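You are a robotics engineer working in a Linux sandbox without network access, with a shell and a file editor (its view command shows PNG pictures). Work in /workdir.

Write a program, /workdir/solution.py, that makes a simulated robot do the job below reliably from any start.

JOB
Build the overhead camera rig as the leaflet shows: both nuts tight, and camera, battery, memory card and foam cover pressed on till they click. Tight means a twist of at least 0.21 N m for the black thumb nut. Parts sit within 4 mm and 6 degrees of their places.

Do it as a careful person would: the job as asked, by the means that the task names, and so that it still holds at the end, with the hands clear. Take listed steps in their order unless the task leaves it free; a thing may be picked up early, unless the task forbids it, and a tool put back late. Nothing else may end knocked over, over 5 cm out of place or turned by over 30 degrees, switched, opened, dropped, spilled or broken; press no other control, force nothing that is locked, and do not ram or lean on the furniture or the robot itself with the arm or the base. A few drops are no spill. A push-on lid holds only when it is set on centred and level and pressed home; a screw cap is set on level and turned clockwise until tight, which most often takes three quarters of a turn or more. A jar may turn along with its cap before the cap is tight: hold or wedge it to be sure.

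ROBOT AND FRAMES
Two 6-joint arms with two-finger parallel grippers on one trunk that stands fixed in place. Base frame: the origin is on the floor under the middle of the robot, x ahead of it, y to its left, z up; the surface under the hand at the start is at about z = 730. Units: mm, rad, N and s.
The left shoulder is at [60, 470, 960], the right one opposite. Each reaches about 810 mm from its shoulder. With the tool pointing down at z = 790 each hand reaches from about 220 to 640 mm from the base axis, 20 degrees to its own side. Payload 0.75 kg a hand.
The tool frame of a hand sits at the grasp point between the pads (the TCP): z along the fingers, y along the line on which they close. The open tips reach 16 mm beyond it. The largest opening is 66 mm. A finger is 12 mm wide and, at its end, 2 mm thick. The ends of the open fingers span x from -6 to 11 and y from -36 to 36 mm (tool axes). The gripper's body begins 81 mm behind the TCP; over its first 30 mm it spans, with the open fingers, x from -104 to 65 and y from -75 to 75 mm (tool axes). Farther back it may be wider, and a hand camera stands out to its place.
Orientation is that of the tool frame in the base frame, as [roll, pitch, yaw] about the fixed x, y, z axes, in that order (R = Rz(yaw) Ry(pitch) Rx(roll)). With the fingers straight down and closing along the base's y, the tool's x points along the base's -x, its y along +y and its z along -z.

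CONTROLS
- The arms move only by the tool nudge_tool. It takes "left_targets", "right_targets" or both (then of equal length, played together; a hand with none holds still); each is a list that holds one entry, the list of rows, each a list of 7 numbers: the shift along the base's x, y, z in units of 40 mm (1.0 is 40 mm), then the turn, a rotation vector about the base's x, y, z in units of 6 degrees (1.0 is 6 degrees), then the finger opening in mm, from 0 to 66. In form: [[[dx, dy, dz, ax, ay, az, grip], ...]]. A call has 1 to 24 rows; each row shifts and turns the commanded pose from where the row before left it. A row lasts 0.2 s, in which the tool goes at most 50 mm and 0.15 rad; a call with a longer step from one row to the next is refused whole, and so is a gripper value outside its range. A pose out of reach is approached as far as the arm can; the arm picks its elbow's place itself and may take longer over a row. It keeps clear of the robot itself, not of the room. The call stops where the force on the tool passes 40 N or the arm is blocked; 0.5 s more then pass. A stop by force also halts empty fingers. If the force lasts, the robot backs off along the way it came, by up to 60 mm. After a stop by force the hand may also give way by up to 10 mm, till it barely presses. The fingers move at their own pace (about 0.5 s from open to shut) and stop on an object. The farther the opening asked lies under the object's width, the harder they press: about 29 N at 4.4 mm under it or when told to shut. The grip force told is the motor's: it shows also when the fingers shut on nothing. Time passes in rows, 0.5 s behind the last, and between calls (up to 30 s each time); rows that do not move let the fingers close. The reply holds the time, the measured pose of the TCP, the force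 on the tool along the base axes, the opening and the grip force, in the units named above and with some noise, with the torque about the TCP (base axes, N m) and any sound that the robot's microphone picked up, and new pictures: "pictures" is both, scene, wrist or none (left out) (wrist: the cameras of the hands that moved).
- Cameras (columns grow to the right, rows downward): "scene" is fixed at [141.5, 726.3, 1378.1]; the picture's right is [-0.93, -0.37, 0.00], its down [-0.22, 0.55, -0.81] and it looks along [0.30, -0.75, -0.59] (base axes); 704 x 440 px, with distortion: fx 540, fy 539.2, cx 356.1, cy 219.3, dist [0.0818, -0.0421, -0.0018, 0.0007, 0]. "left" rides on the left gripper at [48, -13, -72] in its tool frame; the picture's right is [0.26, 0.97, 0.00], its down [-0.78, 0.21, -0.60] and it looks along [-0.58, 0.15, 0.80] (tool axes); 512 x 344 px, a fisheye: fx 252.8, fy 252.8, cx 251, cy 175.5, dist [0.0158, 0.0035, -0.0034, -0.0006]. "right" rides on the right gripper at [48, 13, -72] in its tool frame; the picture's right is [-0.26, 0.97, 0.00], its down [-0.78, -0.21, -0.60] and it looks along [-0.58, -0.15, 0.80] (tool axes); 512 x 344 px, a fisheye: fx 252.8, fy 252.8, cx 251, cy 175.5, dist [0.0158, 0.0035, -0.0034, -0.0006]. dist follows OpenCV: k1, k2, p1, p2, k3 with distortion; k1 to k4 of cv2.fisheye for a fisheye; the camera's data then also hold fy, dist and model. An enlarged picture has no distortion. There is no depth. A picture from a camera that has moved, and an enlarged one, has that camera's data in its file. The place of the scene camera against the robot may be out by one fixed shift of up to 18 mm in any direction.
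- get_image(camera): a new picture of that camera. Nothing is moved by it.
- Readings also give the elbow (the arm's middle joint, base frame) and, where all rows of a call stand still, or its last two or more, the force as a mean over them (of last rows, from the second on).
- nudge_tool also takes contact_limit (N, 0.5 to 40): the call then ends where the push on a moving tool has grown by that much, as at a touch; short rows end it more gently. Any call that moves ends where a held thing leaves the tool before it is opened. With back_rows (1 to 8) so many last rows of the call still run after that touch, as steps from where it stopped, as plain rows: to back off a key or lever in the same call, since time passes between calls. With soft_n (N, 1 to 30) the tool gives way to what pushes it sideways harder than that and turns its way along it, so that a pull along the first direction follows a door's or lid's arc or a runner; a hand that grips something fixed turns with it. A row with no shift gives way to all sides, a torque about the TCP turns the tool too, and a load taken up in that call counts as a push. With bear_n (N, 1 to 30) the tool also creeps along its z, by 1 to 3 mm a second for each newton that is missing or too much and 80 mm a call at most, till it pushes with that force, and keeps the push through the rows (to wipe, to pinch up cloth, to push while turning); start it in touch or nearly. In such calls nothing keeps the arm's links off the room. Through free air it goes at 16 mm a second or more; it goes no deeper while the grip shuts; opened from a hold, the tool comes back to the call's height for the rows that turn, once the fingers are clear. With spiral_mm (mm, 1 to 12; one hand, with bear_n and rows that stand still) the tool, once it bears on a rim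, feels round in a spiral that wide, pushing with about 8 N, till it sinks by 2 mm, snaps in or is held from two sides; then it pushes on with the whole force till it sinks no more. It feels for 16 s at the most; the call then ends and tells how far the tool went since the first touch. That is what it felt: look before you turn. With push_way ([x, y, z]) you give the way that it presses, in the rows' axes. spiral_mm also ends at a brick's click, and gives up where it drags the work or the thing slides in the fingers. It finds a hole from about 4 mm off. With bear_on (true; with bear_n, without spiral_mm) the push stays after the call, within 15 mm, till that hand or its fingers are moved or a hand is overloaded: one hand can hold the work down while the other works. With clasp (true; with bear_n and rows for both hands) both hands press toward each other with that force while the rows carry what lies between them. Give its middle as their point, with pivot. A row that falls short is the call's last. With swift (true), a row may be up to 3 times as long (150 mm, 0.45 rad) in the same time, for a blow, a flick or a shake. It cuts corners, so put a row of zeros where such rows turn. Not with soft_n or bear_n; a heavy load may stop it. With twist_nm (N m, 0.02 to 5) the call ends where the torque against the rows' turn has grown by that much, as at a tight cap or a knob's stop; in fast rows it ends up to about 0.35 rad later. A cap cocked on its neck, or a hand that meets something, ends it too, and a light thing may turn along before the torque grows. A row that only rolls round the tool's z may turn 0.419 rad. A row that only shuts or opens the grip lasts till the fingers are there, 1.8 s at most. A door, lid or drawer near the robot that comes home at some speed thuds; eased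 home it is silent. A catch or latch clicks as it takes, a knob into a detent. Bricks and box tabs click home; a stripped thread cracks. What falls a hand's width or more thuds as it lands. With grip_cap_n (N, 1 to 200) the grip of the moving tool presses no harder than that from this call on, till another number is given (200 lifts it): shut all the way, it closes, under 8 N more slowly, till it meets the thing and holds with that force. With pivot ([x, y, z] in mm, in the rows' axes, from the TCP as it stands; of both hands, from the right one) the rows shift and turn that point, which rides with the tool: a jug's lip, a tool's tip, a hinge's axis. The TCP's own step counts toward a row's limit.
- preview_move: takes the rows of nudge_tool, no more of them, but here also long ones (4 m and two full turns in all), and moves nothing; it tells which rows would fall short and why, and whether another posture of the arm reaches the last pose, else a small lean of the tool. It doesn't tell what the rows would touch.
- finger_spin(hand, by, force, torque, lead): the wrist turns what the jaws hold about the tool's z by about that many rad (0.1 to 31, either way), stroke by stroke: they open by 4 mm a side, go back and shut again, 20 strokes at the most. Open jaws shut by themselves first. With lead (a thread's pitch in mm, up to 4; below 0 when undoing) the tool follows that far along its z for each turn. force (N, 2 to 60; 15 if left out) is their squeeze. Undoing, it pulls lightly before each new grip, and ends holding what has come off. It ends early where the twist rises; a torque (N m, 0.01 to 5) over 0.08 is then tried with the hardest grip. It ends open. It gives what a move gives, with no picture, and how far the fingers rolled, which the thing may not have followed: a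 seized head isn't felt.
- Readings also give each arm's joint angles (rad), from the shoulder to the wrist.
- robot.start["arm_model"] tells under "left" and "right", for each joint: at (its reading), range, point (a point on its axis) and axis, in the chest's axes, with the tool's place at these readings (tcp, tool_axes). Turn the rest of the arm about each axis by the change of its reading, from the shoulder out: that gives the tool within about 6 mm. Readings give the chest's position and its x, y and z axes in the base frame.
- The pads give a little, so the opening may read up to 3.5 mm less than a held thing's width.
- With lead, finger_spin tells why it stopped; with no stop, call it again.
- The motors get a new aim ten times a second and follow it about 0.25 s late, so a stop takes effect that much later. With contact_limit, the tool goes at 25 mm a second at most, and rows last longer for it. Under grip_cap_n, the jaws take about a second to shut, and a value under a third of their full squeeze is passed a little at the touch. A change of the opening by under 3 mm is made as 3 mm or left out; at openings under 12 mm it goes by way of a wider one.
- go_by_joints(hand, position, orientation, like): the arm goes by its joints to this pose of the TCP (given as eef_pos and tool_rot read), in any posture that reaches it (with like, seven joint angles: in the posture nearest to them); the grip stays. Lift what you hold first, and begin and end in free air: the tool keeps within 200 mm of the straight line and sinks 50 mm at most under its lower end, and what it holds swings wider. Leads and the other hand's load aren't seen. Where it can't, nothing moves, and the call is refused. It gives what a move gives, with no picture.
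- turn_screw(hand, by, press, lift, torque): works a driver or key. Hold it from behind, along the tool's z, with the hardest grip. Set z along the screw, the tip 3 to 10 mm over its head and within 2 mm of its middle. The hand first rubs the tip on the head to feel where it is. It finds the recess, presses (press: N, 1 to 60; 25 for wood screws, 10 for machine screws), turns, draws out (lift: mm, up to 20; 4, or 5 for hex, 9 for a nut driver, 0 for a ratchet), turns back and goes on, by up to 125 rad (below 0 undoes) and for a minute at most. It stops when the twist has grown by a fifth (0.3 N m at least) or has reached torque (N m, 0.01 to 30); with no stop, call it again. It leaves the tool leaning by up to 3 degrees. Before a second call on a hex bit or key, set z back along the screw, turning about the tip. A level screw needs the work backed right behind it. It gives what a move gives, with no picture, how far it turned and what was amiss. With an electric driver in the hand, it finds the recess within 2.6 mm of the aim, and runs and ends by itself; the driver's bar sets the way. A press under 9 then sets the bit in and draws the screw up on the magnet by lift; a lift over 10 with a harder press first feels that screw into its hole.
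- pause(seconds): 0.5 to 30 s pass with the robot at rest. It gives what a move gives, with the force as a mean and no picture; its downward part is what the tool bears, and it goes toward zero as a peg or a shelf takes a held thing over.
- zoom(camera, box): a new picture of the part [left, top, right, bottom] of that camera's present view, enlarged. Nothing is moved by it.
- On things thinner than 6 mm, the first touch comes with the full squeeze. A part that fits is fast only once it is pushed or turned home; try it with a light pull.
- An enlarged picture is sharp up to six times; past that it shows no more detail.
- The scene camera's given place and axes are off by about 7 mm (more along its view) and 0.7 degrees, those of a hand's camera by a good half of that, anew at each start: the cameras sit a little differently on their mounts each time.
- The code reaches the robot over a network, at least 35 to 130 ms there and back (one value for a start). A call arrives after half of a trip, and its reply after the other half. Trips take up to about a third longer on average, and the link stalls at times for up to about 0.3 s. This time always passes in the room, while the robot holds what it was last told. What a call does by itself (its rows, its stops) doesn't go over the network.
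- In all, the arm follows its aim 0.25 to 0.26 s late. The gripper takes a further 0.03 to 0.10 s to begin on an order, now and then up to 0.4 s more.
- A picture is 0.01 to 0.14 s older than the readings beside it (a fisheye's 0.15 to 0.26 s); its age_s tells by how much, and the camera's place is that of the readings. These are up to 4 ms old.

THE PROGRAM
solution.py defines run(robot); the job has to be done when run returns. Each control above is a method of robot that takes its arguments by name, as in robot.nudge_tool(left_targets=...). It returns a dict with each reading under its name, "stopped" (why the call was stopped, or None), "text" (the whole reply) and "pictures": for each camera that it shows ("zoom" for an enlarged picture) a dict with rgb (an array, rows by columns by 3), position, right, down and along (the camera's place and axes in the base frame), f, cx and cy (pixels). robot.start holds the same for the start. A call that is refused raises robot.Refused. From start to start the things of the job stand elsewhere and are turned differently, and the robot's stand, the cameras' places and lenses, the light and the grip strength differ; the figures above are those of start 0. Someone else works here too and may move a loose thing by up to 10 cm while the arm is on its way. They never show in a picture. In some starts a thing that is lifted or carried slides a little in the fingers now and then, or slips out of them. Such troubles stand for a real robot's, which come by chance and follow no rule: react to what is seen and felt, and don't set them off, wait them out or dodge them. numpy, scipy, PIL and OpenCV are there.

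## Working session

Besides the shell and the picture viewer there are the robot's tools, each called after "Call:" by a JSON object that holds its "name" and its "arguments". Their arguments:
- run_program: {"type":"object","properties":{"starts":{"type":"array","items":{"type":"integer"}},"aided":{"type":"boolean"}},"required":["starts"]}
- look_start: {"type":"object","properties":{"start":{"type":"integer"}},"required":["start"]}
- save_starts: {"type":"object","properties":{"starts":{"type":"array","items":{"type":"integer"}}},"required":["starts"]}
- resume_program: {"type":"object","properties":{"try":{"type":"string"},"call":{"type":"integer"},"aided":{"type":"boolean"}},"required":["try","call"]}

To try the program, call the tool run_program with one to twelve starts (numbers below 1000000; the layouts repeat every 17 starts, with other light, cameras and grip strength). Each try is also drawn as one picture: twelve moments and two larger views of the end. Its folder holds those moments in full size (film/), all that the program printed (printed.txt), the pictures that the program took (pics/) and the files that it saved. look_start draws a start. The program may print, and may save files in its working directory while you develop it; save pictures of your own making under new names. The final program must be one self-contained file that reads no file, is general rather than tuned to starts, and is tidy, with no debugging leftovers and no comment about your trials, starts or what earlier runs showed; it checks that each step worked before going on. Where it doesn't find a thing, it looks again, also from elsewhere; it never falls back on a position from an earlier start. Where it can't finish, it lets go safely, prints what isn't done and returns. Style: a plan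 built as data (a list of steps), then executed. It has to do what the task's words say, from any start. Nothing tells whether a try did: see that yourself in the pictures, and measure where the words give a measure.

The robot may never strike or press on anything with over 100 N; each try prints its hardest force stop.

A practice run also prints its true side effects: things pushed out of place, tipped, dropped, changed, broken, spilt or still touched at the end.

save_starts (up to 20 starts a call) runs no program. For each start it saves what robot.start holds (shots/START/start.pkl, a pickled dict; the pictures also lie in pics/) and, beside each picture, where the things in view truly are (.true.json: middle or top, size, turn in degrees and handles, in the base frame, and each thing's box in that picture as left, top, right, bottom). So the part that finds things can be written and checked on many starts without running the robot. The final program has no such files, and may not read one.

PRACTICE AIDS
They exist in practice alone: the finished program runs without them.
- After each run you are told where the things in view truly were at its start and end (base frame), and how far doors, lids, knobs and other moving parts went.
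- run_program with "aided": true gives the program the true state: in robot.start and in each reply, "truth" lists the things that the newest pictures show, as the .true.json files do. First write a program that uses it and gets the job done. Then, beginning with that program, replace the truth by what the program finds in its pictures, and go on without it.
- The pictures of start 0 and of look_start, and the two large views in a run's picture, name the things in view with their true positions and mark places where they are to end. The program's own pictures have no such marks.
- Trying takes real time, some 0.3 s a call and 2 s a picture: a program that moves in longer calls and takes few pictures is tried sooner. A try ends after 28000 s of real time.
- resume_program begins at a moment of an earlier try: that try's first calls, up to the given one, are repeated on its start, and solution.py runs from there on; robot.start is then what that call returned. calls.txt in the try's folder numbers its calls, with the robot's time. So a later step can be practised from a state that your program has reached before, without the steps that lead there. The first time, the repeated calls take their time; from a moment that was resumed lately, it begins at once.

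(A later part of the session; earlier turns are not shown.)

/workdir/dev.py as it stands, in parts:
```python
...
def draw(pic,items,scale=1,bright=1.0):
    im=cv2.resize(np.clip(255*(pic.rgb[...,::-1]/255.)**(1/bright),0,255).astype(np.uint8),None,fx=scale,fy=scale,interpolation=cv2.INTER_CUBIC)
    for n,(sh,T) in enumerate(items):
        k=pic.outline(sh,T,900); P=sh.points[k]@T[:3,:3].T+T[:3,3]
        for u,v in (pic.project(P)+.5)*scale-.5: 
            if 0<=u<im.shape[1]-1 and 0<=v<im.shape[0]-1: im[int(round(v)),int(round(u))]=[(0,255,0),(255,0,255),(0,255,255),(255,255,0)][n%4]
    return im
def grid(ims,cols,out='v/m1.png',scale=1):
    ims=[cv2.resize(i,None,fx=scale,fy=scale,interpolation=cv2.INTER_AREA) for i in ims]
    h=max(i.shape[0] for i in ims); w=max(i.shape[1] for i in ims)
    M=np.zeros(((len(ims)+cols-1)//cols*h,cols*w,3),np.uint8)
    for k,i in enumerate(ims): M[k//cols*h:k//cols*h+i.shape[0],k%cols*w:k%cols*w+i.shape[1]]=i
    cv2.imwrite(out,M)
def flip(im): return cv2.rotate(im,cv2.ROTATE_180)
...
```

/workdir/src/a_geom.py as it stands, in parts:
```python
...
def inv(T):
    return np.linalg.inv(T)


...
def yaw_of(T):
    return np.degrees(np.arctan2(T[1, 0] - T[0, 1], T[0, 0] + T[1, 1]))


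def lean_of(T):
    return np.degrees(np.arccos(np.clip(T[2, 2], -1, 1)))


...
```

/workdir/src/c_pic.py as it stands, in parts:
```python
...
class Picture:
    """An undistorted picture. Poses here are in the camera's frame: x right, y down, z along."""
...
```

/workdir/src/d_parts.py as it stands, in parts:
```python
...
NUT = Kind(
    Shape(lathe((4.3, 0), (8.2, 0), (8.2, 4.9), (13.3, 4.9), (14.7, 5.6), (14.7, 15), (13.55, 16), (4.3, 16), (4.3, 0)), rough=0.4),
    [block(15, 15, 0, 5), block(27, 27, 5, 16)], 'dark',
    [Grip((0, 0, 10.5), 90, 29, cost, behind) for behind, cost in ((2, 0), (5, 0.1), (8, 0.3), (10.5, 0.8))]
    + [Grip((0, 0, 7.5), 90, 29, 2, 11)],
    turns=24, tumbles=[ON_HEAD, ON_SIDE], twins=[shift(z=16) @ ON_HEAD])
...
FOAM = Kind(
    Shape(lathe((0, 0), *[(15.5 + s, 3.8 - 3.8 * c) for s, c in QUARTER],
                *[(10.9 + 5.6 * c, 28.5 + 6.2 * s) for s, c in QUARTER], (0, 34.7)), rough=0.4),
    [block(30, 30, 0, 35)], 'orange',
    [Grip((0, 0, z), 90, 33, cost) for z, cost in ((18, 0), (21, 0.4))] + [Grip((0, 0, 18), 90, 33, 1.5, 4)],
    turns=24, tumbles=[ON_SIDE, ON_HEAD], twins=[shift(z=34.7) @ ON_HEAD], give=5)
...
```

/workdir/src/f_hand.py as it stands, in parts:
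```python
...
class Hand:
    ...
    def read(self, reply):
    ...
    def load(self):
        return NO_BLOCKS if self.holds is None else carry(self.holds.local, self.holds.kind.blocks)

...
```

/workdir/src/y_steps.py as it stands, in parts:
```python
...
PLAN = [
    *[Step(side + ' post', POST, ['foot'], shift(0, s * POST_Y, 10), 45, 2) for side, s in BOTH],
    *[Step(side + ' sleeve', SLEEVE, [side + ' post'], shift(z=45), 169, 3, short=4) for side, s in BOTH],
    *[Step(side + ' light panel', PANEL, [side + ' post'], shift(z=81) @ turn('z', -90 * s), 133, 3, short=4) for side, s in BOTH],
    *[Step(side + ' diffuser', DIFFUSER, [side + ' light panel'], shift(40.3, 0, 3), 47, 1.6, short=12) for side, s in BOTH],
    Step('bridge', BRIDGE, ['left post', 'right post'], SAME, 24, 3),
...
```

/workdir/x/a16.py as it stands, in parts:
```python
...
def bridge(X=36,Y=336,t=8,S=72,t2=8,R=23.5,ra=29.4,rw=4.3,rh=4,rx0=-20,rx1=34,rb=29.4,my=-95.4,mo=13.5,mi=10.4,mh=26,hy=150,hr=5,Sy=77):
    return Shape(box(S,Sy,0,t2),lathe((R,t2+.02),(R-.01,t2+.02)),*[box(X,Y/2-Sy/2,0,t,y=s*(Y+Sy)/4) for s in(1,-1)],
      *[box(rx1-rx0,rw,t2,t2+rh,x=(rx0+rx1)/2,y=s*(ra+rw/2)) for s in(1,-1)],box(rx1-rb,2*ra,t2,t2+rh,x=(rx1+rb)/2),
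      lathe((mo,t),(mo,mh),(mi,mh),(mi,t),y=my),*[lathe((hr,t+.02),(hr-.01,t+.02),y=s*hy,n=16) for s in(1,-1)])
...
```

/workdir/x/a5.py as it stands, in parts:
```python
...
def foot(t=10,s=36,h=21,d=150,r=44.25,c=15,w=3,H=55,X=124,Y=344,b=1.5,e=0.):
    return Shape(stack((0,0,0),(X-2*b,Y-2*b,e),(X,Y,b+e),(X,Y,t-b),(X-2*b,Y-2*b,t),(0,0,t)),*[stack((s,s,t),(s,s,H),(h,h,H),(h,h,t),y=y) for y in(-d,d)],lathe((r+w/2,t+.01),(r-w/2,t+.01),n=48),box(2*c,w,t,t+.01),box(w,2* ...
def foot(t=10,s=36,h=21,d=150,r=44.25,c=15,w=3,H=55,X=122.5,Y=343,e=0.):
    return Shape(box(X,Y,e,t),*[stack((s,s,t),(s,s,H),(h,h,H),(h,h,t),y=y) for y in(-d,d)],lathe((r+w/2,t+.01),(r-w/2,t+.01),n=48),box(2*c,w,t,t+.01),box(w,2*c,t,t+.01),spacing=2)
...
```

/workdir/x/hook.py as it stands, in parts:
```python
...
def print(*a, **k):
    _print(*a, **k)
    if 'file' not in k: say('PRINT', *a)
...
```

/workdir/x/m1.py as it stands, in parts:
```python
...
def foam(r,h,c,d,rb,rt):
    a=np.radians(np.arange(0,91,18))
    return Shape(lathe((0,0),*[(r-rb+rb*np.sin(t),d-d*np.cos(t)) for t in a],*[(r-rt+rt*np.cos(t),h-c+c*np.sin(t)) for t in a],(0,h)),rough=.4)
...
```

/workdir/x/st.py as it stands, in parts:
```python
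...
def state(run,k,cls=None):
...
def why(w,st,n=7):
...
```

```bash
cd /workdir && cat > x/t_brd.py <<'E'
exec(open('x/st.py').read())
import os
for d in sorted(glob.glob('runs/046_*'))+sorted(glob.glob('runs/044_*')):
    out=[]
    for k in (1,10):
        if not os.path.exists('%s/state/%02d.pkl'%(d,k)): continue
        try: w=state(d,k)
        except Exception as e: out.append('err'); continue
        T=inv(w.board.T)@w.bridge.T
        out.append('%s %.1f (%d)'%(np.round(T[:3,3],1),yaw_of(T),w.board.sightings))
    print(d,*out)
E
./py x/t_brd.py; grep -h "PRINT" runs/046_*/log.txt runs/044_*/log.txt | cut -d' ' -f3- | sed 's/^.*PRINT//' | sort | uniq -c | sort -rn | head -50
```

```text
runs/046_start112 [-95.1   0.2  14.2] 0.1 (6) [-95.1   0.2  14.1] 0.0 (7)
runs/046_start113 [-95.1   0.1  14.3] 0.0 (6) [-95.1   0.   14.3] 0.0 (6)
runs/046_start114 [-95.4   0.1  14.1] 0.0 (6) [-95.4   0.2  14.2] -0.0 (6)
runs/046_start115 [-90.1  -1.6  14.2] 0.6 (5) [-90.1  -1.4  14.3] 0.6 (5)
runs/046_start116 [-95.2  -0.1  14.4] 0.0 (6) [-95.2   0.   14.3] 0.0 (6)
runs/046_start117 [-95.3  -0.1  14.5] 0.0 (6) [-95.3   0.   14.6] 0.0 (6)
runs/046_start118 [-95.2  -0.   14.2] 0.0 (6)
runs/046_start119 [-95.1  -0.   14.3] -0.0 (6)
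runs/046_start120 [-95.3  -0.1  14.4] -0.0 (6) [-95.3   0.   14.4] -0.0 (6)
runs/046_start121 [-95.    0.   14.1] 0.0 (6) [-95.    0.1  14.3] 0.0 (6)
runs/046_start122 [-95.3 -11.   14.6] 0.0 (6) [-95.4 -10.9  14.4] 0.0 (6)
runs/046_start123 [-95.2   0.   14.6] -0.0 (6) [-95.2   0.2  14.6] -0.0 (6)
runs/044_start100 [-95.2  -0.1  14.3] -0.0 (29) [-95.2  -0.1  14.4] -0.0 (31)
runs/044_start101 [-95.4  -0.1  14.4] -0.0 (22)
runs/044_start102 [-95.2   0.1  14.5] 0.0 (9) [-95.3   0.   14.5] 0.0 (9)
runs/044_start103 [-95.1  -0.3  14.2] 0.0 (10)
runs/044_start104 [-95.1  -0.1  14.2] 0.0 (11)
runs/044_start105 [-95.3  -0.1  14.6] 0.0 (9) [-95.3  -0.1  14.5] 0.0 (12)
runs/044_start106
runs/044_start107
runs/044_start108 [-95.3   0.2  14.5] 0.0 (11) [-95.3   0.2  14.5] 0.0 (11)
runs/044_start109 [-95.2  -0.1  14.3] 0.0 (25) [-95.2  -0.   14.3] 0.0 (25)
runs/044_start110 [-95.1  -0.   14.4] 0.0 (16) [-95.1  -0.   14.3] -0.0 (16)
runs/044_start111 [-95.3  -0.   14. ] 0.0 (11)
     10  trouble: the left arm did not get where it was sent
      9  trouble: the foot is not where it was
      9  trouble: no way is seen to bring the right nut to its place
      9  trouble: no way is seen to bring the bridge to its place
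      7  trouble: the light panel is not as it was thought to be
      7  trouble: the light panel does not show in the fingers
      6  trouble: the light panel has moved in the fingers
      5  trouble: the right nut does not get tight
      4  trouble: the post does not go in
      4  trouble: the foam cover does not go in
      4  trouble: the diffuser does not go in
      3  trouble: the post has moved in the fingers
      3  trouble: the fingers did not shut on the right nut
      3  trouble: stopped in row 3 (right hand): the arm was blocked; the commanded pose is now the measured one
      2  trouble: the sleeve is not where it was
      2  trouble: the post does not show in the fingers
      2  trouble: the left nut does not get tight
      1  trouble: the right arm did not get where it was sent
      1  trouble: the nut lies otherwise than it seemed to
      1  trouble: the light panel is not where it was
      1  trouble: the lens is not where it was
      1  trouble: the left post is not as it was thought to be
      1  trouble: the fingers do not get round the right nut
      1  trouble: the fingers do not get round the nut
      1  trouble: the fingers do not get round the light panel
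      1  trouble: the diffuser is not where it was
      1  trouble: stopped in row 7 (left hand): the held thing left the tool; the commanded pose is now the measured one
      1  trouble: stopped in row 22 (right hand): the force on the tool passed its limit at 50 N (the readings are from after the stop); the commanded pose is now the measured one
      1  trouble: stopped in row 13 (right hand): the held thing left the tool; the commanded pose is now the measured one
      1  trouble: stopped in row 10 (right hand): the arm was blocked; the commanded pose is now the measured one
```

```bash
cd /workdir && cat > x/t_w114.py <<'E'
exec(open('x/st.py').read())
import time
w=state('runs/046_start114',99)
st=PLAN[11]
for t in w.things: print(t.name,t.known,t.built,np.round(t.centre),round(yaw_of(t.T)),round(lean_of(t.T)))
why(w,st,10)
t=[t for t in w.things if t.kind is NUT and not t.built][0]
print(np.round(inv(w.foot.T)@t.T,1))
E
./py x/t_w114.py; grep -n "STEP 13" -A60 runs/046_start114/log.txt | cut -c1-200
```

```text
board True False [514. -27. 736.] -1 0
bridge True True [535. -34. 956.] -1 0
foot True True [534. -35. 770.] -1 0
camera True False [ 519. -362.  763.] 89 0
left light panel True True [538. 100. 858.] -91 1
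right light panel True True [ 532. -168.  858.] 88 1
lens True False [ 375. -344.  774.] -100 0
right sleeve True True [ 532. -184.  816.] -2 1
left sleeve True True [538. 117. 815.] -1 1
foam cover True False [ 449. -425.  761.] -12 58
nut True False [ 532. -235.  751.] -12 180
left nut True True [538. 116. 958.] -61 0
post rack True False [642. 262. 756.] -1 0
left post True True [538. 116. 859.] -1 0
right post True True [ 532. -184.  859.] -1 0
diffuser rack True False [418. 297. 754.] -1 0
left diffuser True True [537.  74. 868.] -91 2
right diffuser True True [ 533. -143.  868.] 88 2
tray True False [ 635. -319.  751.] -1 0
microphone True False [ 635. -268.  784.] -1 0
memory card True False [ 635. -318.  767.] -1 0
battery True False [ 634. -369.  771.] -1 1
right nut at [ 531.59 -235.    758.81] -12 seat [ 531.5  -184.17  957.36] near [('right sleeve', array([ 0., 51.]))]
  left firsts  (0)
  left lasts   (0)
  right firsts 0,-2,90/158/3.0 0,-1,90/150/3.3 0,-3,90/-142/4.7 (3)
  right lasts  0,11,90/-68/0.3 0,11,90/-60/0.4 0,11,90/-68/0.4 0,11,90/-75/0.4 0,12,90/-60/0.4 0,11,90/-75/0.4 0,10,90/-82/0.4 0,10,90/-90/0.4 0,11,90/-52/0.4 0,13,90/-52/0.5 (160)
[[   1.     0.    -0.     2.4]
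 [   0.    -1.    -0.  -200.4]
 [  -0.     0.    -1.    16.4]
 [   0.     0.     0.     1. ]]
724: 916.6 #639 STEP 13 right nut cpu 83
725- 916.6 #639 PRINT trouble: no way is seen to bring the right nut to its place
726- 916.6 #639 PRINT trouble: no way is seen to bring the right nut to its place
727- 916.6 #639 PRINT trouble: no way is seen to bring the right nut to its place
728- 916.6 #639 PRINT trouble: no way is seen to bring the right nut to its place
729- 916.6 #639 PRINT trouble: no way is seen to bring the right nut to its place
730- 916.6 #639 PRINT trouble: no way is seen to bring the right nut to its place
731- 916.6 #639 PRINT trouble: no way is seen to bring the right nut to its place
732- 916.6 #639 PRINT trouble: no way is seen to bring the right nut to its place
733- 916.6 #639 PRINT trouble: no way is seen to bring the right nut to its place
734- 916.6 #639 Traceback (most recent call last):
735-  File "solution.py", line 2504, in run
736-    carry_out(rig, *([rig.survey], [rig.draw_foot])[k] if k < 0 else (rig.tighten if PLAN[k].finish == 'screw' else rig.mount, PLAN[k]))
737-    ~~~~~~~~~^^^^^^^^^^^^^^^^^^^^^^^^^^^^^^^^^^^^^^^^^^^^^^^^^^^^^^^^^^^^^^^^^^^^^^^^^^^^^^^^^^^^^^^^^^^^^^^^^^^^^^^^^^^^^^^^^^^^^^^^^^^
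738-  File "solution.py", line 2345, in carry_out
739-    raise Lost('the trouble does not end')
740-<run_path>.Lost: the trouble does not end
741-
```

```bash
cd /workdir && ls runs/046_start114 runs/046_start114/film; tail -30 runs/046_start114/printed.txt; for s in 044_start100 044_start105 046_start112 046_start121; do grep -H -B0 "PRINT" runs/$s/log.txt | head -4; done
```

```text
runs/046_start114:
belief.txt
calls.txt
film
film.png
log.txt
o
pics
printed.txt
rows.pkl
solution.py
state

runs/046_start114/film:
00_0s.png
01_41s.png
02_78s.png
03_106s.png
04_152s.png
05_213s.png
06_293s.png
07_414s.png
08_571s.png
09_671s.png
10_787s.png
11_917s.png
trouble: stopped in row 13 (right hand): the held thing left the tool; the commanded pose is now the measured one
trouble: the nut lies otherwise than it seemed to
trouble: no way is seen to bring the right nut to its place
trouble: no way is seen to bring the right nut to its place
trouble: no way is seen to bring the right nut to its place
trouble: no way is seen to bring the right nut to its place
trouble: no way is seen to bring the right nut to its place
trouble: no way is seen to bring the right nut to its place
trouble: no way is seen to bring the right nut to its place
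trouble: no way is seen to bring the right nut to its place
trouble: no way is seen to bring the right nut to its place
^^^^^^^^^^^^^^^^^^^^^^^^^^^^^^^^^^^^^^^^^^^^^^^^^^^^^^^^^^^^^^^^^^^^
  File "solution.py", line 2345, in carry_out
    raise Lost('the trouble does not end')
<run_path>.Lost: the trouble does not end

runs/044_start100/log.txt: 349.3 #252 PRINT trouble: the sleeve is not where it was
--
runs/044_start100/log.txt: 591.6 #440 PRINT trouble: the left arm did not get where it was sent
--
runs/044_start105/log.txt: 240.8 #183 PRINT trouble: the sleeve is not where it was
runs/046_start112/log.txt: 385.9 #300 PRINT trouble: the light panel is not where it was
--
runs/046_start112/log.txt:1023.1 #701 PRINT trouble: the left nut does not get tight
runs/046_start121/log.txt: 147.1 #109 PRINT trouble: the post has moved in the fingers
--
runs/046_start121/log.txt:1326.3 #844 PRINT trouble: the right nut does not get tight
--
```

```bash
cd /workdir && grep -B8 -A14 "left the tool" runs/046_start119/log.txt | cut -c1-190 | head -60; echo; grep -m1 -B7 -A3 "left the tool" runs/046_start114/log.txt | cut -c1-190; echo; grep -m1 -B9 "has moved in the" runs/046_start121/log.txt | cut -c1-190; echo;  grep -m1 -B9 "PRINT" runs/044_start103/log.txt | cut -c1-190
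```

```text
 473.0 #375     look l diffuser 0.90 (0.4,0.1)
 474.8 #376     glide l err [-3.   1.6 -0.7  0.3  0.5 -0.1] F [ 0.5 -0.1  1.2]
 475.6 #377     glide l err [-1.2  0.3 -1.5  0.1  0.1 -0. ] F [-2.   0.2  1.4]
 476.4 #378     glide l err [-0.5  0.  -0.1  0.   0.2 -0.1] F [ 0.2 -0.5 -1.4]
 478.2 #379     shut 2.9 (w 4) force 33.0
 480.0 #380     glide l err [ 0.5 -0.4 -0.8  0.1  0.1  0.1] F [-0.8 -0.2 -2.4]
 480.0 #381     hold l open 2.9 0.86 0.86 0.86 0.84 0.85 moved [-0.1 -0.2  0.3] [ 0.2 -0.4 -0.6]
 480.0 #381   hand_over diffuser at [350.  278.3 785.2]: left tilt 37 at [  0.2 -15.2  45.5] w4 cost 0.1 -> right tilt 75 at [ 0. 14. 58.] w4 cost 2.9
 483.2 #382   REPLY stopped in row 7 (left hand): the held thing left the tool; the commanded pose is now the measured one []
 484.1 #383     go l q4 1.22 err [ 0.2 -0.1  0.2] dq [ 0. -0. -0. -0. -0.  0.]
 484.1 #383 PRINT trouble: stopped in row 7 (left hand): the held thing left the tool; the commanded pose is now the measured one
 486.3 #385     glide l err [ 0.6  0.2  0.6 -0.1 -0.2 -0.1] F [-0.3  0.9  0.8]
 490.5 #386     drive l 17 err [ 0.8 -0.3  0. ]
 490.5 #387     judge diffuser wide 0.61/0.61 0.36/0.41 0.36/0.51 [259. -15. 761.]
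 490.5 #388   scan left missing ['diffuser']
 493.9 #389     drive l 7 err [0.4 0.7 1.2]
 493.9 #390     judge diffuser wide 0.70/0.71 0.64/0.71 [260. 131. 760.]
 493.9 #391     judge diffuser close 0.57/0.60 [260. 130. 760.]
 493.9 #391   scan left missing []
 493.9 #391   pick diffuser at [260.4 132.2 728. ]: right tilt 60 at [ 0. 14. 58.] w4 cost 1.5
 499.7 #393     go r q4 -0.20 err [ 2.1  1.6 -7.2] dq [ 0.    0.02 -0.01  0.03  0.01 -0.03]
 502.7 #394     drive r 24 err [-1.3  2.3  3.5]
 502.7 #396 PRINT trouble: the diffuser is not where it was
 504.7 #397     drive l 4 err [-0.2 -0.3 -1. ]
 504.7 #398     judge diffuser wide 0.72/0.68 [255. 283. 761.]

 557.4 #477     glide r err [ 0.6  0.2  0.9  0.1 -0.2  0.1] F [1.2 0.  1.5]
 557.4 #478     look r nut 0.78 (0.7,0.1)
 558.9 #479     glide r err [ 0.2 -0.1  0.3  0.  -0.2  0.2] F [0.7 0.5 1.3]
 560.5 #480     shut 28.1 (w 29) force 32.3
 561.9 #481     glide r err [-0.4  0.  -2.6 -0.   0.4  0.1] F [ 0.   0.2 -1.9]
 561.9 #482     hold r open 28.1 0.77 0.77 0.77 0.77 0.77 moved [-0.  -0.5 -0. ] [-0.1  0.1 -0.6]
 561.9 #482   set_down nut at [ 501.8 -271.   765.3]: right tilt -1 at [ 1.  -1.8 20. ] w29 cost 0.7
 569.0 #483   REPLY stopped in row 13 (right hand): the held thing left the tool; the commanded pose is now the measured one ['heard: thud']
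 569.7 #484     go r q4 1.32 err [-0.2 -0.3  0.1] dq [-0. -0.  0.  0. -0. -0.]
 569.7 #484 PRINT trouble: stopped in row 13 (right hand): the held thing left the tool; the commanded pose is now the measured one
 571.9 #486     glide r err [-0.1 -0.2  0.1 -0.1  0.  -0. ] F [-1.8 -2.8 -0.3]

 130.6 #101     glide l err [ 0.1 -1.5  2.  -0.1 -0.4 -0.2] F [-3.1  2.   0.7]
 130.6 #102     look l post 0.79 (0.6,0.1)
 132.3 #103     glide l err [ 1.  -0.5  0.7  0.1 -0.1  0.1] F [-2.8  1.8  0.2]
 133.9 #104     shut 19.1 (w 20) force 33.1
 135.7 #105     glide l err [ 0.9 -0.6 -5.3  0.3  0.4  0.1] F [ 1.5 -0.6 -2.6]
 135.7 #106     hold l open 19.1 0.71 0.70 0.70 0.71 0.41 moved [ 0.5 -0.1  0.4] [-0.6 -0.  -0.1]
 135.7 #106   hand_over post at [676.8 203.9 782.7]: left tilt -53 at [  1.6  -0.  171.2] w20 cost 0.2 -> right tilt 90 at [  0.   0. 120.] w20 cost 1.0
 147.1 #108     drive l 44 err [-2.9 -1.8  3. ]
 147.1 #109     hold l open 19.1 0.39 0.36 0.76 0.64 0.50 0.77 0.77 0.75 0.75 moved [-0.3  7.1 -0.6] [0.6 0.1 0.8]
 147.1 #109 PRINT trouble: the post has moved in the fingers

  89.7 #71     glide l err [ 1.3 -0.3  1.7 -0.2 -0.3  0.1] F [-4.2  0.1  2.3]
  90.4 #72     glide l err [ 1.6 -0.7  1.6 -0.2 -0.4  0.2] F [ 3.3 -0.1 10.3]
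  92.0 #73     shut 19.3 (w 20) force 28.9
  93.9 #74     glide l err [-0.3  0.4 -3.3  0.1  0.3 -0.1] F [ 0.9  0.  -3.8]
  93.9 #75     hold l open 19.6 0.82 0.79 moved [-0.1  0.6 -0.7] [-0.5  2.4  0.2]
  93.9 #75   insert left tilt 23 at [ -0.5   1.  121.7] w20 cost 0.1
  98.4 #76     drive l 17 err [10.3  8.  19. ]
 102.4 #77     drive r 16 err [-0.3  1.8  4.6]
 102.4 #78     hold l open 20.3 0.21 0.21 0.31 0.31 0.41 0.32 0.34 0.37 0.31 0.00 0.27 0.00 moved [ 0.1 -0.   0.7] [ 0.5 -0.   0. ]
 102.4 #78 PRINT trouble: the post does not show in the fingers
```

```bash
cd /workdir && grep -n "foam" runs/046_start114/log.txt | head -12 | cut -c1-200; grep -n "foam" runs/046_start113/log.txt | head -24 | cut -c1-200; cat x/ov.py
```

```text
21:  25.8 #20     judge foam cover wide 0.35/0.70 [342. 278. 758.]
25:  25.8 #22   scan left missing ['light panel', 'light panel', 'lens', 'sleeve', 'foam cover', 'nut']
28:  34.6 #25     judge foam cover wide 0.81/0.80 0.65/0.61 0.55/0.58 [ 449. -428.  755.]
29:  34.6 #26     judge foam cover close 0.62/0.68 0.54/0.55 0.51/0.51 [ 451. -429.  755.]
26:  26.7 #23   scan left missing ['camera', 'lens', 'foam cover', 'nut', 'nut']
36:  37.5 #30   scan right missing ['foam cover', 'nut']
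38:  44.8 #32   scan left missing ['foam cover', 'nut']
40:  48.8 #34     judge foam cover wide 0.73/0.67 0.72/0.73 0.68/0.72 [ 379. -436.  747.]
41:  48.8 #35     judge foam cover close 0.76/0.75 0.73/0.63 0.71/0.66 [ 379. -434.  746.]
1094:1429.4 #955 STEP 20 foam cover cpu 89
1095:1429.4 #955   pick foam cover at [ 381.  -451.4  746. ]: right tilt 53 at [ 0.  0. 18.] w33 cost 1.3
1097:1434.7 #957     look r foam cover 0.73 (0.8,0.1)
1099:1435.8 #959     look r foam cover 0.72 (0.5,0.1)
1111:1458.5 #972     look r foam cover 0.79 (1.4,0.1); microphone 0.80 (0.5,0.2); camera 0.96 (0.3,0.1); right nut 0.71 (0.6,0.1); battery 0.83 (0.0,0.1)
1112:1458.5 #973     look l foam cover 0.59 (0.1,0.2); microphone 0.65 (1.8,0.1); camera 0.68 (1.0,0.2); right nut 0.68 (0.5,0.1); battery 0.83 (0.2,0.1)
1115:1460.5 #975     look r foam cover 0.75 (0.5,0.1); microphone 0.79 (0.5,0.0); bridge 0.92 (0.7,0.2); camera 0.94 (0.3,0.0); right nut 0.70 (0.1,0.0); battery 0.90 (0.2,0.1)
1116:1460.5 #976     look l foam cover 0.62 (0.3,0.1); microphone 0.73 (0.3,0.0); camera 0.69 (0.1,0.1); right nut 0.70 (0.0,0.0); battery 0.93 (0.1,0.1)
1119:1461.7 #978     look r foam cover 0.74 (0.2,0.0); microphone 0.81 (0.4,0.1); camera 0.94 (0.2,0.1); right nut 0.69 (0.2,0.0); battery 0.89 (0.2,0.1)
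1120:1461.7 #979     look l foam cover 0.62 (0.3,0.1); microphone 0.76 (0.1,0.0); camera 0.68 (0.0,0.1); right nut 0.71 (0.0,0.0); battery 0.92 (0.0,0.0)
1132:1471.0 #988     look r foam cover 0.76 (0.4,0.2); microphone 0.80 (0.9,0.1); camera 0.95 (0.2,0.2); right nut 0.74 (0.9,0.1); battery 0.88 (0.0,0.2)
1133:1471.0 #989     look l foam cover 0.58 (0.5,0.3); microphone 0.72 (0.6,0.0); camera 0.71 (0.4,0.2); right nut 0.70 (0.1,0.0); battery 0.89 (0.1,0.2)
1136:1473.0 #991     look r foam cover 0.74 (0.2,0.0); microphone 0.82 (0.2,0.0); camera 0.93 (0.1,0.1); right nut 0.73 (0.1,0.0); battery 0.82 (0.1,0.1)
1137:1473.0 #992     look l foam cover 0.61 (0.3,0.1); microphone 0.71 (0.1,0.0); camera 0.70 (0.1,0.1); right nut 0.73 (0.0,0.0); battery 0.92 (0.0,0.1)
1140:1474.2 #994     look r foam cover 0.76 (0.1,0.0); microphone 0.79 (0.2,0.0); camera 0.94 (0.1,0.0); right nut 0.71 (0.0,0.0); battery 0.87 (0.1,0.1)
1141:1474.2 #995     look l foam cover 0.61 (0.4,0.2); microphone 0.75 (0.1,0.0); camera 0.71 (0.1,0.1); right nut 0.73 (0.0,0.0); battery 0.93 (0.0,0.1)
1154:1484.3 #1005     look r foam cover 0.75 (0.7,0.1); microphone 0.76 (1.3,0.3); camera 0.94 (0.4,0.3); right nut 0.70 (0.6,0.0); battery 0.91 (0.1,0.3)
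1155:1484.3 #1006     look l foam cover 0.58 (0.1,0.3); microphone 0.73 (0.8,0.1); camera 0.70 (0.2,0.2); right nut 0.71 (0.1,0.0); battery 0.92 (0.1,0.2)
1158:1486.0 #1008     look r foam cover 0.76 (0.2,0.1); microphone 0.79 (0.8,0.0); bridge 0.91 (0.3,0.2); camera 0.94 (0.3,0.1); right nut 0.72 (0.1,0.0); battery 0.89 (0.1,0.1)
"""ov.py run cols scale call call ... : overlays montage"""
from dev import *
run=glob.glob('runs/%s_*'%sys.argv[1].zfill(3) if '_' not in sys.argv[1] else 'runs/'+sys.argv[1])[0]
ims=[]
for c in sys.argv[4:]:
    f=glob.glob(run+'/o/%04d*'%int(c))
    if f: im=cv2.imread(f[0]); cv2.putText(im,f[0].split('/')[-1][:5],(4,18),0,.6,(0,255,255),2); ims.append(im)
grid(ims,int(sys.argv[2]),scale=float(sys.argv[3]))
```

```bash
cd /workdir && cat > x/ovm.py <<'E'
"""ovm.py cols scale run:call ... (raw=1 for raw pictures)"""
from dev import *
ims=[]
for a in sys.argv[3:]:
    run,c=a.split(':'); run=glob.glob('runs/%s*'%run)[0]
    f=glob.glob(run+'/o/%04d*'%int(c))
    if f: im=cv2.imread(f[0]); cv2.putText(im,a[-12:],(4,18),0,.6,(0,255,255),2); ims.append(im)
grid(ims,int(sys.argv[1]),scale=float(sys.argv[2]))
E
./py x/ovm.py 3 0.9 046_start114:26 046_start113:35 046_start113:957 046_start113:959 046_start119:387 046_start119:390
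```

```text
(no output)
```

View /workdir/v/m1.png

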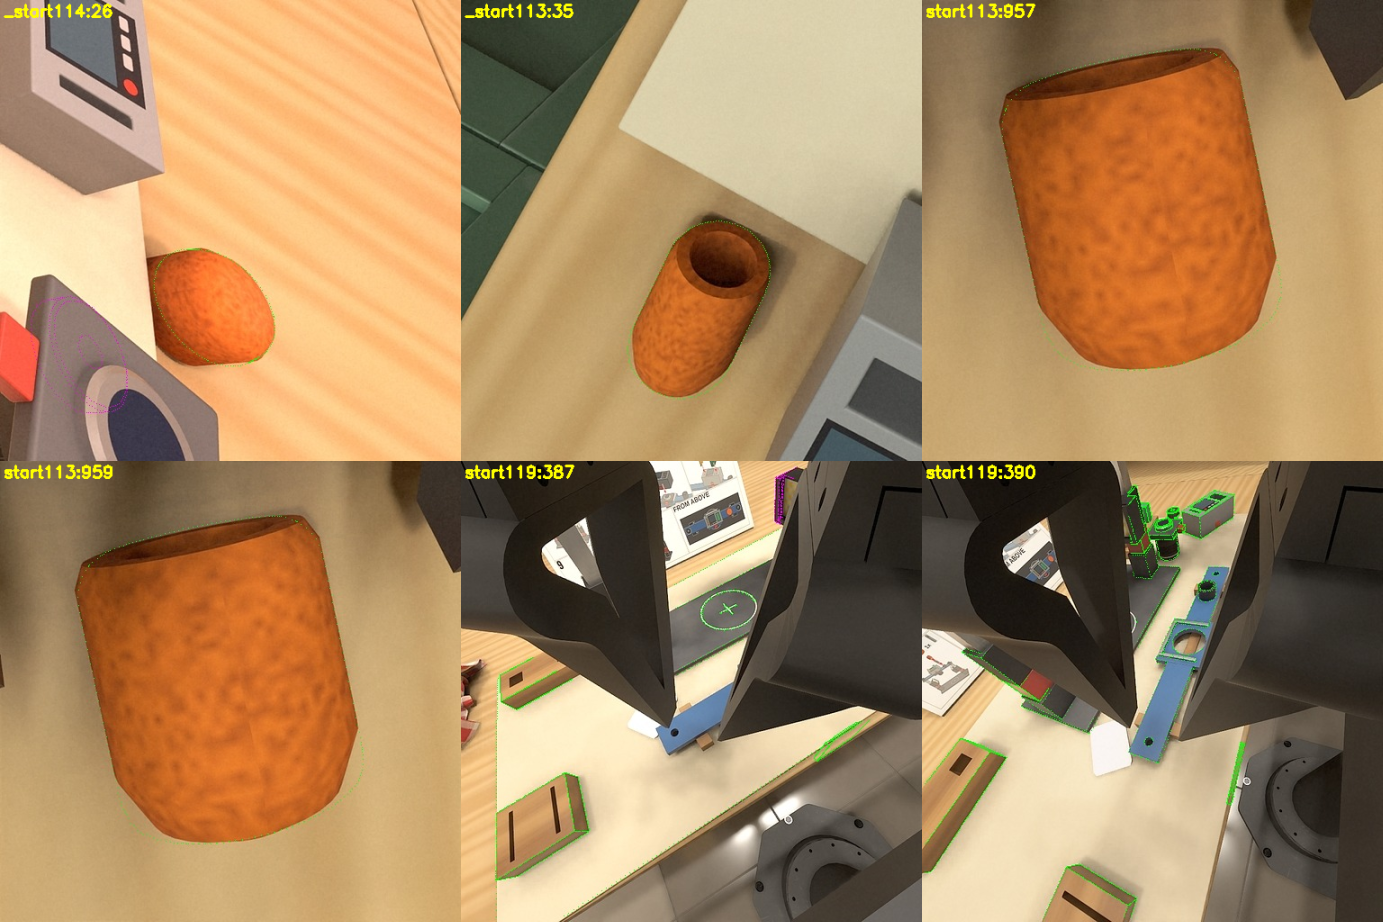

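```bash
cd /workdir && cat src/b_mesh.py | sed -n 1,138p; cat dev.py | head -70; ls runs/046_start113/pics | head -5; ls runs/046_start113/pics | wc -l
```

```text
# ---------------------------------------------------------------- shapes

def rect(sx, sy, z, x=0.0, y=0.0):
    return np.array([(x + a * sx / 2, y + b * sy / 2, z) for a, b in ((1, 1), (-1, 1), (-1, -1), (1, -1))])


def circle(r, z, x=0.0, y=0.0, n=32):
    a = np.arange(n) * 2 * np.pi / n
    r = r * (1 + (np.pi / n) ** 2 / 3)
    return np.c_[x + r * np.cos(a), y + r * np.sin(a), np.full(n, float(z))]


def box(sx, sy, z0, z1, x=0.0, y=0.0):
    return [rect(0, 0, z0, x, y), rect(sx, sy, z0, x, y), rect(sx, sy, z1, x, y), rect(0, 0, z1, x, y)]


def stack(*levels, x=0.0, y=0.0):
    """Rectangles (sx, sy, z), listed from the bottom up the outside and then down the inside."""
    return [rect(sx, sy, z, x, y) for sx, sy, z in levels]


def lathe(*levels, x=0.0, y=0.0, n=32):
    """Circles (r, z), listed from the bottom up the outside and then down the inside."""
    return [circle(r, z, x, y, n) for r, z in levels]


def loft_parts(v):
    """The triangles of a loft, and its edges: their two ends and the normals of the faces on either side."""
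    w = np.roll(v, -1, 1)
    normal = unit(np.cross(w[1:] - v[:-1], v[1:] - w[:-1]))
    closed = np.allclose(v[0], v[-1])
    before = np.concatenate([normal[-1:] if closed else -normal[:1], normal])
    after = np.concatenate([normal, -normal[-1:]])
    triangles = [np.stack(t, 2).reshape(-1, 3, 3) for t in ((v[:-1], w[:-1], w[1:]), (v[:-1], w[1:], v[1:]))]
    edges = [np.stack([v, w, before, after], 2)[:len(v) - closed], np.stack([v[:-1], v[1:], np.roll(normal, 1, 1), normal], 2)]
    return np.concatenate(triangles), np.concatenate([e.reshape(-1, 4, 3) for e in edges])


def edge_samples(edges, spacing, others):
    """Points along the edges, each with its tangent and its two normals; none where one of the other boxes joins flush."""
    length = norm(edges[:, 1] - edges[:, 0], 1)
    count = np.ceil(length / spacing - 0.013).astype(int) * ((length > 0.3) & ((edges[:, 2] * edges[:, 3]).sum(1) < 0.9995))
    k = np.repeat(np.arange(len(edges)), count)
    along = (np.arange(len(k)) - np.repeat(np.cumsum(count) - count, count) + 0.5) / count[k]
    start, end, a, b = edges[k].swapaxes(0, 1)
    points = start + along[:, None] * (end - start)

    def filled(way):
        probes = points[:, None] + 0.2 * way[:, None]
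        return ((probes > others[:, 0]) & (probes < others[:, 1])).all(2).any(1)

    flush = (np.abs((a * b).sum(1)) < 0.1) & (filled(a - b) | filled(b - a)) & ~filled(a + b)
    return np.stack([points, unit(end - start), a, b], 1)[~flush]


class Shape:
    """A body made of lofts (lists of rings): its triangles, and sample points on its edges.
    The true outline may stray from it by about rough mm."""

    def __init__(self, *lofts, spacing=1.0, rough=0.2):
        self.lofts = lofts = [np.array(loft, float) for loft in lofts]
        self.rough = rough
        triangles, edges = zip(*map(loft_parts, lofts))
        t = np.concatenate(triangles)
        self.triangles = t[norm(np.cross(t[:, 1] - t[:, 0], t[:, 2] - t[:, 0]), 1) > 1e-6]
        boxes = np.array([(v.min((0, 1)), v.max((0, 1)) if v.shape[1] == 4 else v.min((0, 1))) for v in lofts])
        samples = np.concatenate([edge_samples(e, spacing, np.delete(boxes, i, 0)) for i, e in enumerate(edges)])
        self.points, self.tangent, self.sides = samples[:, 0], samples[:, 1], samples[:, 2:]
        self.sharp = self.sides.prod(1).sum(1) < 0.88
        corners = self.triangles.reshape(-1, 3)
        self.low, self.high = corners.min(0), corners.max(0)
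        self.centre = (self.low + self.high) / 2
        self.corners = np.array(list(itertools.product(*zip(self.low, self.high))))

    def squeezed(self, axis, share):
        """The body flattened along an axis to a share of its width."""
        return Shape(*[loft - (1 - share) * (loft @ axis)[..., None] * axis for loft in self.lofts], rough=self.rough)


def hidden(points, triangles, slack=0.6):
    """Which points lie behind any of the triangles, all in the camera's frame."""
    a, b, c = triangles[:, 0], triangles[:, 1], triangles[:, 2]
    planes = np.stack([np.cross(b, c), np.cross(c, a), np.cross(a, b)])
    volume = (planes[0] * a).sum(1)
    front = volume < -1e-6
    planes = (planes[:, front] / volume[front, None]).astype(np.float32)
    nearer = (points - slack * unit(points)).astype(np.float32)
    u, v, w = (nearer @ p.T for p in planes)
    return ((np.minimum(np.minimum(u, v), w) > 1e-5) & (u + v + w > 1)).any(1)


# ---------------------------------------------------------------- blocks (convex bodies of 8 corners)

BLOCK_FACES = np.array([(0, 2, 1), (0, 3, 2), (4, 5, 6), (4, 6, 7)]
                       + [t for i, j in ((0, 1), (1, 2), (2, 3), (3, 0)) for t in ((i, j, j + 4), (i, j + 4, i + 4))])
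BLOCK_EDGES = np.array([(1, -1, -1, 1, 1, -1, -1, 1), (1, 1, -1, -1, 1, 1, -1, -1), (-1, -1, -1, -1, 1, 1, 1, 1)], np.float32)
NO_BLOCKS = np.zeros((0, 8, 3))
FAR = 30.0


def block(sx, sy, z0, z1, x=0.0, y=0.0):
    return np.r_[rect(sx, sy, z0, x, y), rect(sx, sy, z1, x, y)]


def span(x0, x1, y0, y1, z0, z1):
    return block(x1 - x0, y1 - y0, z0, z1, (x0 + x1) / 2, (y0 + y1) / 2)


def spread_blocks(poses, blocks):
    """The blocks (b, 8, 3) at each of the poses (n, 4, 4), as (n, b, 8, 3)."""
    return blocks @ poses[:, None, :3, :3].swapaxes(-1, -2) + poses[:, None, None, :3, 3]


def clearance(moving, fixed):
    """For each set of moving blocks a lower bound, FAR at most, of its distance from the fixed ones."""
    moving, fixed = moving.astype(np.float32), fixed.astype(np.float32)
    result = np.full(len(moving), FAR, np.float32)
    if not len(moving) or not len(fixed):
        return result
    low, high, bottom, top = moving.min(2), moving.max(2), fixed.min(1), fixed.max(1)
    apart = np.full(low.shape[:2] + (len(fixed),), -np.inf, np.float32)
    for c in range(3):
        apart = np.maximum(apart, np.maximum(low[:, :, None, c] - top[:, c], bottom[:, c] - high[:, :, None, c]))
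    pairs = np.argwhere(apart < FAR)
    for first in range(0, len(pairs), 8000):
        i, j, k = pairs[first:first + 8000].T
        a, b = moving[i, j], fixed[k]
        edges = np.concatenate([BLOCK_EDGES @ a, BLOCK_EDGES @ b], 1)
        one, other = np.triu_indices(6, 1)
        axes = np.cross(edges[:, one], edges[:, other])
        axes /= np.sqrt((axes ** 2).sum(2, keepdims=True)) + 1e-3
        along = np.ascontiguousarray((np.concatenate([a, b], 1) @ axes.swapaxes(1, 2)).swapaxes(0, 1))
        pa, pb = along[:8], along[8:]
        parted = np.maximum(pa.min(0) - pb.max(0), pb.min(0) - pa.max(0)).max(1)
        np.minimum.at(result, i, np.maximum(parted, apart[i, j, k]))
    return result
"""dev helpers"""
import glob,pickle,json,sys,time
import numpy as np, cv2
np.set_printoptions(precision=2,suppress=True,linewidth=200)
def load(names,g):
    for n in names: exec(compile(open(n).read(),n,'exec'),g)
def cam_of(d):
    T=np.eye(4); R=np.array([d['right'],d['down'],d['along']]).T; u,s,v=np.linalg.svd(R); T[:3,:3]=u@v; T[:3,3]=d['position']; return T
def draw(pic,items,scale=1,bright=1.0):
    im=cv2.resize(np.clip(255*(pic.rgb[...,::-1]/255.)**(1/bright),0,255).astype(np.uint8),None,fx=scale,fy=scale,interpolation=cv2.INTER_CUBIC)
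    for n,(sh,T) in enumerate(items):
        k=pic.outline(sh,T,900); P=sh.points[k]@T[:3,:3].T+T[:3,3]
        for u,v in (pic.project(P)+.5)*scale-.5: 
            if 0<=u<im.shape[1]-1 and 0<=v<im.shape[0]-1: im[int(round(v)),int(round(u))]=[(0,255,0),(255,0,255),(0,255,255),(255,255,0)][n%4]
    return im
def grid(ims,cols,out='v/m1.png',scale=1):
    ims=[cv2.resize(i,None,fx=scale,fy=scale,interpolation=cv2.INTER_AREA) for i in ims]
    h=max(i.shape[0] for i in ims); w=max(i.shape[1] for i in ims)
    M=np.zeros(((len(ims)+cols-1)//cols*h,cols*w,3),np.uint8)
    for k,i in enumerate(ims): M[k//cols*h:k//cols*h+i.shape[0],k%cols*w:k%cols*w+i.shape[1]]=i
    cv2.imwrite(out,M)
def flip(im): return cv2.rotate(im,cv2.ROTATE_180)
def bundle(G,make,P,items,fixed=(),iters=4,spread=(6,2.5),tight=0.6,verbose=True):
    """items: list of [pic,T(camera frame)]; fits poses and params P (dict) of make(**P)."""
    P=dict(P); names=[k for k in P if k not in fixed]
    for it in range(iters):
        S=make(**P); D=[]
        for k in names:
            Q=dict(P); Q[k]+=1e-4; S2=make(**Q)
            D.append((S2.points-S.points)/1e-4 if S2.points.shape==S.points.shape else np.zeros_like(S.points))
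        D=np.array(D); H=np.eye(len(names))*1.0; b=np.zeros(len(names)); sc=[]
        for item in items:
            pic,T=item[:2]
            if len(item)==2:
                f=pic.fit(S,T,G['spread_of'](T,spread[0],1)+G['spread_of'](T,0,spread[1],np.zeros(3))); item.append(0)
            else: f=pic.settle(S,T,T,G['spread_of'](T,2,1),4 if it<iters/2 else 0)
            item[1]=T=f.T; item[2]=f.score; sc.append(f.score)
            if f.score<0.25: continue
            k=pic.outline(S,T,900); px,n,J=pic.linearise(S,T,k)
            near=max(2,6-it); off,cl=pic.edges_near(px,n,near)
            A=np.einsum('nj,mnj->nm',J[:,:3],D[:,k]@T[:3,:3].T)
            w=cl/(1+(off/max(tight,near-2))**2)**2
            Hp=J.T@(w[:,None]*J)+np.diag([.01]*3+[10]*3); B=J.T@(w[:,None]*A); Hi=np.linalg.inv(Hp)
            H+=A.T@(w[:,None]*A)-B.T@Hi@B; b+=A.T@(w*off)-B.T@Hi@(J.T@(w*off))
        d=np.linalg.solve(H,b)
        for k,x in zip(names,d): P[k]=float(P[k]+1.3*x)
    if verbose: print(', '.join(f'{k}={P[k]:.2f}' for k in names),'| scores',np.round(sc,2))
    return P
000_left.json
000_left.png
000_right.json
000_right.png
000_scene.json
962
```

```bash
cd /workdir && cat > x/t_foam.py <<'E'
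exec(open('x/st.py').read())
import os
def pic_of(run,call):
    f=glob.glob('%s/pics/%03d_zoom*.png'%(run,call))[0]
    d=json.load(open(f[:-3]+'json')); d['rgb']=cv2.imread(f)[...,::-1]; return Picture(d)
def views(run,name):
    rows=pickle.load(open(run+'/rows.pkl','rb'))
    return {r[0]:[T for k,T in r[3].items() if k.startswith(name)] for r in rows if r[1]=='view'}
if __name__=='__main__':
    items=[]
    for run in ['runs/046_start113','runs/046_start112','runs/046_start117','runs/046_start120','runs/046_start121']:
        V=views(run,'foam')
        log=open(run+'/log.txt').read().split('STEP 20')[1]
        import re
        calls=[int(c) for c in re.findall(r'#(\d+) +look . foam cover 0\.\d\d \([0-9.,]*\)\n',log)]
        print(run,calls)
        for c in calls:
            items.append((run,c,pic_of(run,c),V[c][0]))
    pickle.dump([(r,c,p.rgb,p.f,p.middle,T) for r,c,p,T in items],open('x/foam.pkl','wb'))
    grid([flip(draw(p,[(FOAM.shape,T)])) for r,c,p,T in items],5,scale=0.55)
E
ls runs/046_start113/pics | sed -n 7,10p; ./py x/t_foam.py
```

```text
002_zoom.json
002_zoom.png
004_zoom.json
004_zoom.png
runs/046_start113 [957, 959, 1317, 1319]Traceback (most recent call last):
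  File "/workdir/x/t_foam.py", line 18, in <module>
    items.append((run,c,pic_of(run,c),V[c][0]))
                        ~~~~~~^^^^^^^
  File "/workdir/x/t_foam.py", line 4, in pic_of
    f=glob.glob('%s/pics/%03d_zoom*.png'%(run,call))[0]
      ~~~~~~~~~~~~~~~~~~~~~~~~~~~~~~~~~~~~~~~~~~~~~~^^^
IndexError: list index out of range
```

```bash
cd /workdir && ls runs/046_start113/pics | sort -n | tail -12; ls runs/046_start113/pics | grep -c zoom.png; ls runs/046_start113/o | wc -l; ls runs/046_start113/pics | sort -n | grep png | tr '\n' ' ' | cut -c1-900; cat x/t_hold.py | head -30
```

```text
1407_zoom.json
1407_zoom.png
1408_zoom.json
1408_zoom.png
1410_zoom.json
1410_zoom.png
1411_zoom.json
1411_zoom.png
1423_zoom.json
1423_zoom.png
1424_zoom.json
1424_zoom.png
478
418
000_left.png 000_right.png 000_scene.png 002_zoom.png 004_zoom.png 008_zoom.png 009_zoom.png 010_zoom.png 014_zoom.png 017_zoom.png 020_zoom.png 022_zoom.png 023_zoom.png 025_zoom.png 026_zoom.png 027_zoom.png 028_zoom.png 032_zoom.png 033_zoom.png 035_zoom.png 036_zoom.png 037_zoom.png 040_zoom.png 042_zoom.png 043_zoom.png 044_zoom.png 047_zoom.png 050_zoom.png 052_zoom.png 056_zoom.png 063_zoom.png 065_zoom.png 077_zoom.png 078_zoom.png 083_zoom.png 086_zoom.png 091_zoom.png 095_zoom.png 096_zoom.png 097_zoom.png 098_zoom.png 100_zoom.png 101_zoom.png 103_zoom.png 104_zoom.png 113_zoom.png 117_zoom.png 118_zoom.png 123_zoom.png 125_zoom.png 130_zoom.png 132_zoom.png 138_zoom.png 141_zoom.png 147_zoom.png 151_zoom.png 152_zoom.png 153_zoom.png 154_zoom.png 156_zoom.png 157_zoom.png 159_zoom.png 160_zoom.png 169_zoom.png 172_zoom.png 173_zoom.png 177_zoom.png 180_zoom.png 184_zoom.png 1
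"""bench of check_hold on logged pictures: t_hold.py mode [kinds]"""
exec(open('x/cal.py').read())
import re,collections,time,copy
def cases(dirs):
    for d in dirs:
        R=pickle.load(open(d+'/rows.pkl','rb')); V={r[0]:r for r in R if r[1]=='view'}; N=[r for r in R if r[1] in('nudge_tool','go_by_joints')]
        k=0; spoilt=False; w=None
        for l in open(d+'/log.txt'):
            if 'STEP' in l: k=int(l.split()[3]); spoilt=False; w=None
            if 'lay_aside' in l: spoilt=True
            m=re.search(r'#(\d+) +hold (.) open (\S+) (.*)moved \[(.*?)\] \[(.*?)\]',l)
            if not m or spoilt or not m[4].strip(): continue
            c=int(m[1]); side='left' if m[2]=='l' else 'right'
            if V[c][2]!=side: continue
            w=w or state(d,k,Fitter); last=[r for r in N if r[0]<c][-1]; w.take(dict(last[3],text=''))
            hand=getattr(w,side); view=view_of(d,c); hand.read_view(view)
            for t in w.things: 
                key=t.name+str(w.things.index(t))
                if key in V[c][3] and t.kind is PLAN[k-2].kind and not t.built: t.put(None,hand.camera.T@V[c][3][key],1,1)
            t=min((t for t in w.things if t.kind is PLAN[k-2].kind and not t.built),key=lambda t:clearance(t.blocks[None],around(hand.T[:3,3],1)[None])[0])
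            local=inv(hand.T)@t.T; width=min(np.unique(t.kind.widths),key=lambda x:abs(x-hand.opening))
            for h in w.hands: h.holds=None
            hand.hold=Hold(0,hand,inv(local),width,36); hand.holds=t; hand.blind=False; t.shape=t.kind.shape.squeezed(hand.hold.grasp[:3,1],hand.opening/width) if t.kind.give else t.kind.shape
            if norm(np.array(m[5].split(),float))>8: spoilt=True
            pic=Picture(view); w.snap=lambda *a,pic=pic:pic
            yield d[-3:],c,w,hand,t,local
def trial(w,hand,t,local):
    keep=w.belief.P.copy(),[(f,f.local) for f in w.belief.frames if f not in w.hands],[h.errors for h in w.hands]
    w.square_up(hand,local,1.2,2.5)
    try: r=w.check_hold(hand)
```

```bash
cd /workdir && sed -i "s/        for c in calls:/        for c in [c for c in calls+[35]*('113' in run) if glob.glob('%s\/pics\/%03d_zoom.png'%(run,c))]:/; s/V\[c\]\[0\]))/V[c if V[c] else c+1][0]))/" x/t_foam.py && ./py x/t_foam.py
```

```text
runs/046_start113 [957, 959, 1317, 1319]
runs/046_start112 [1119, 1122]
runs/046_start117 [951, 953]
runs/046_start120 [967, 970]
runs/046_start121 [1077, 1079]
```

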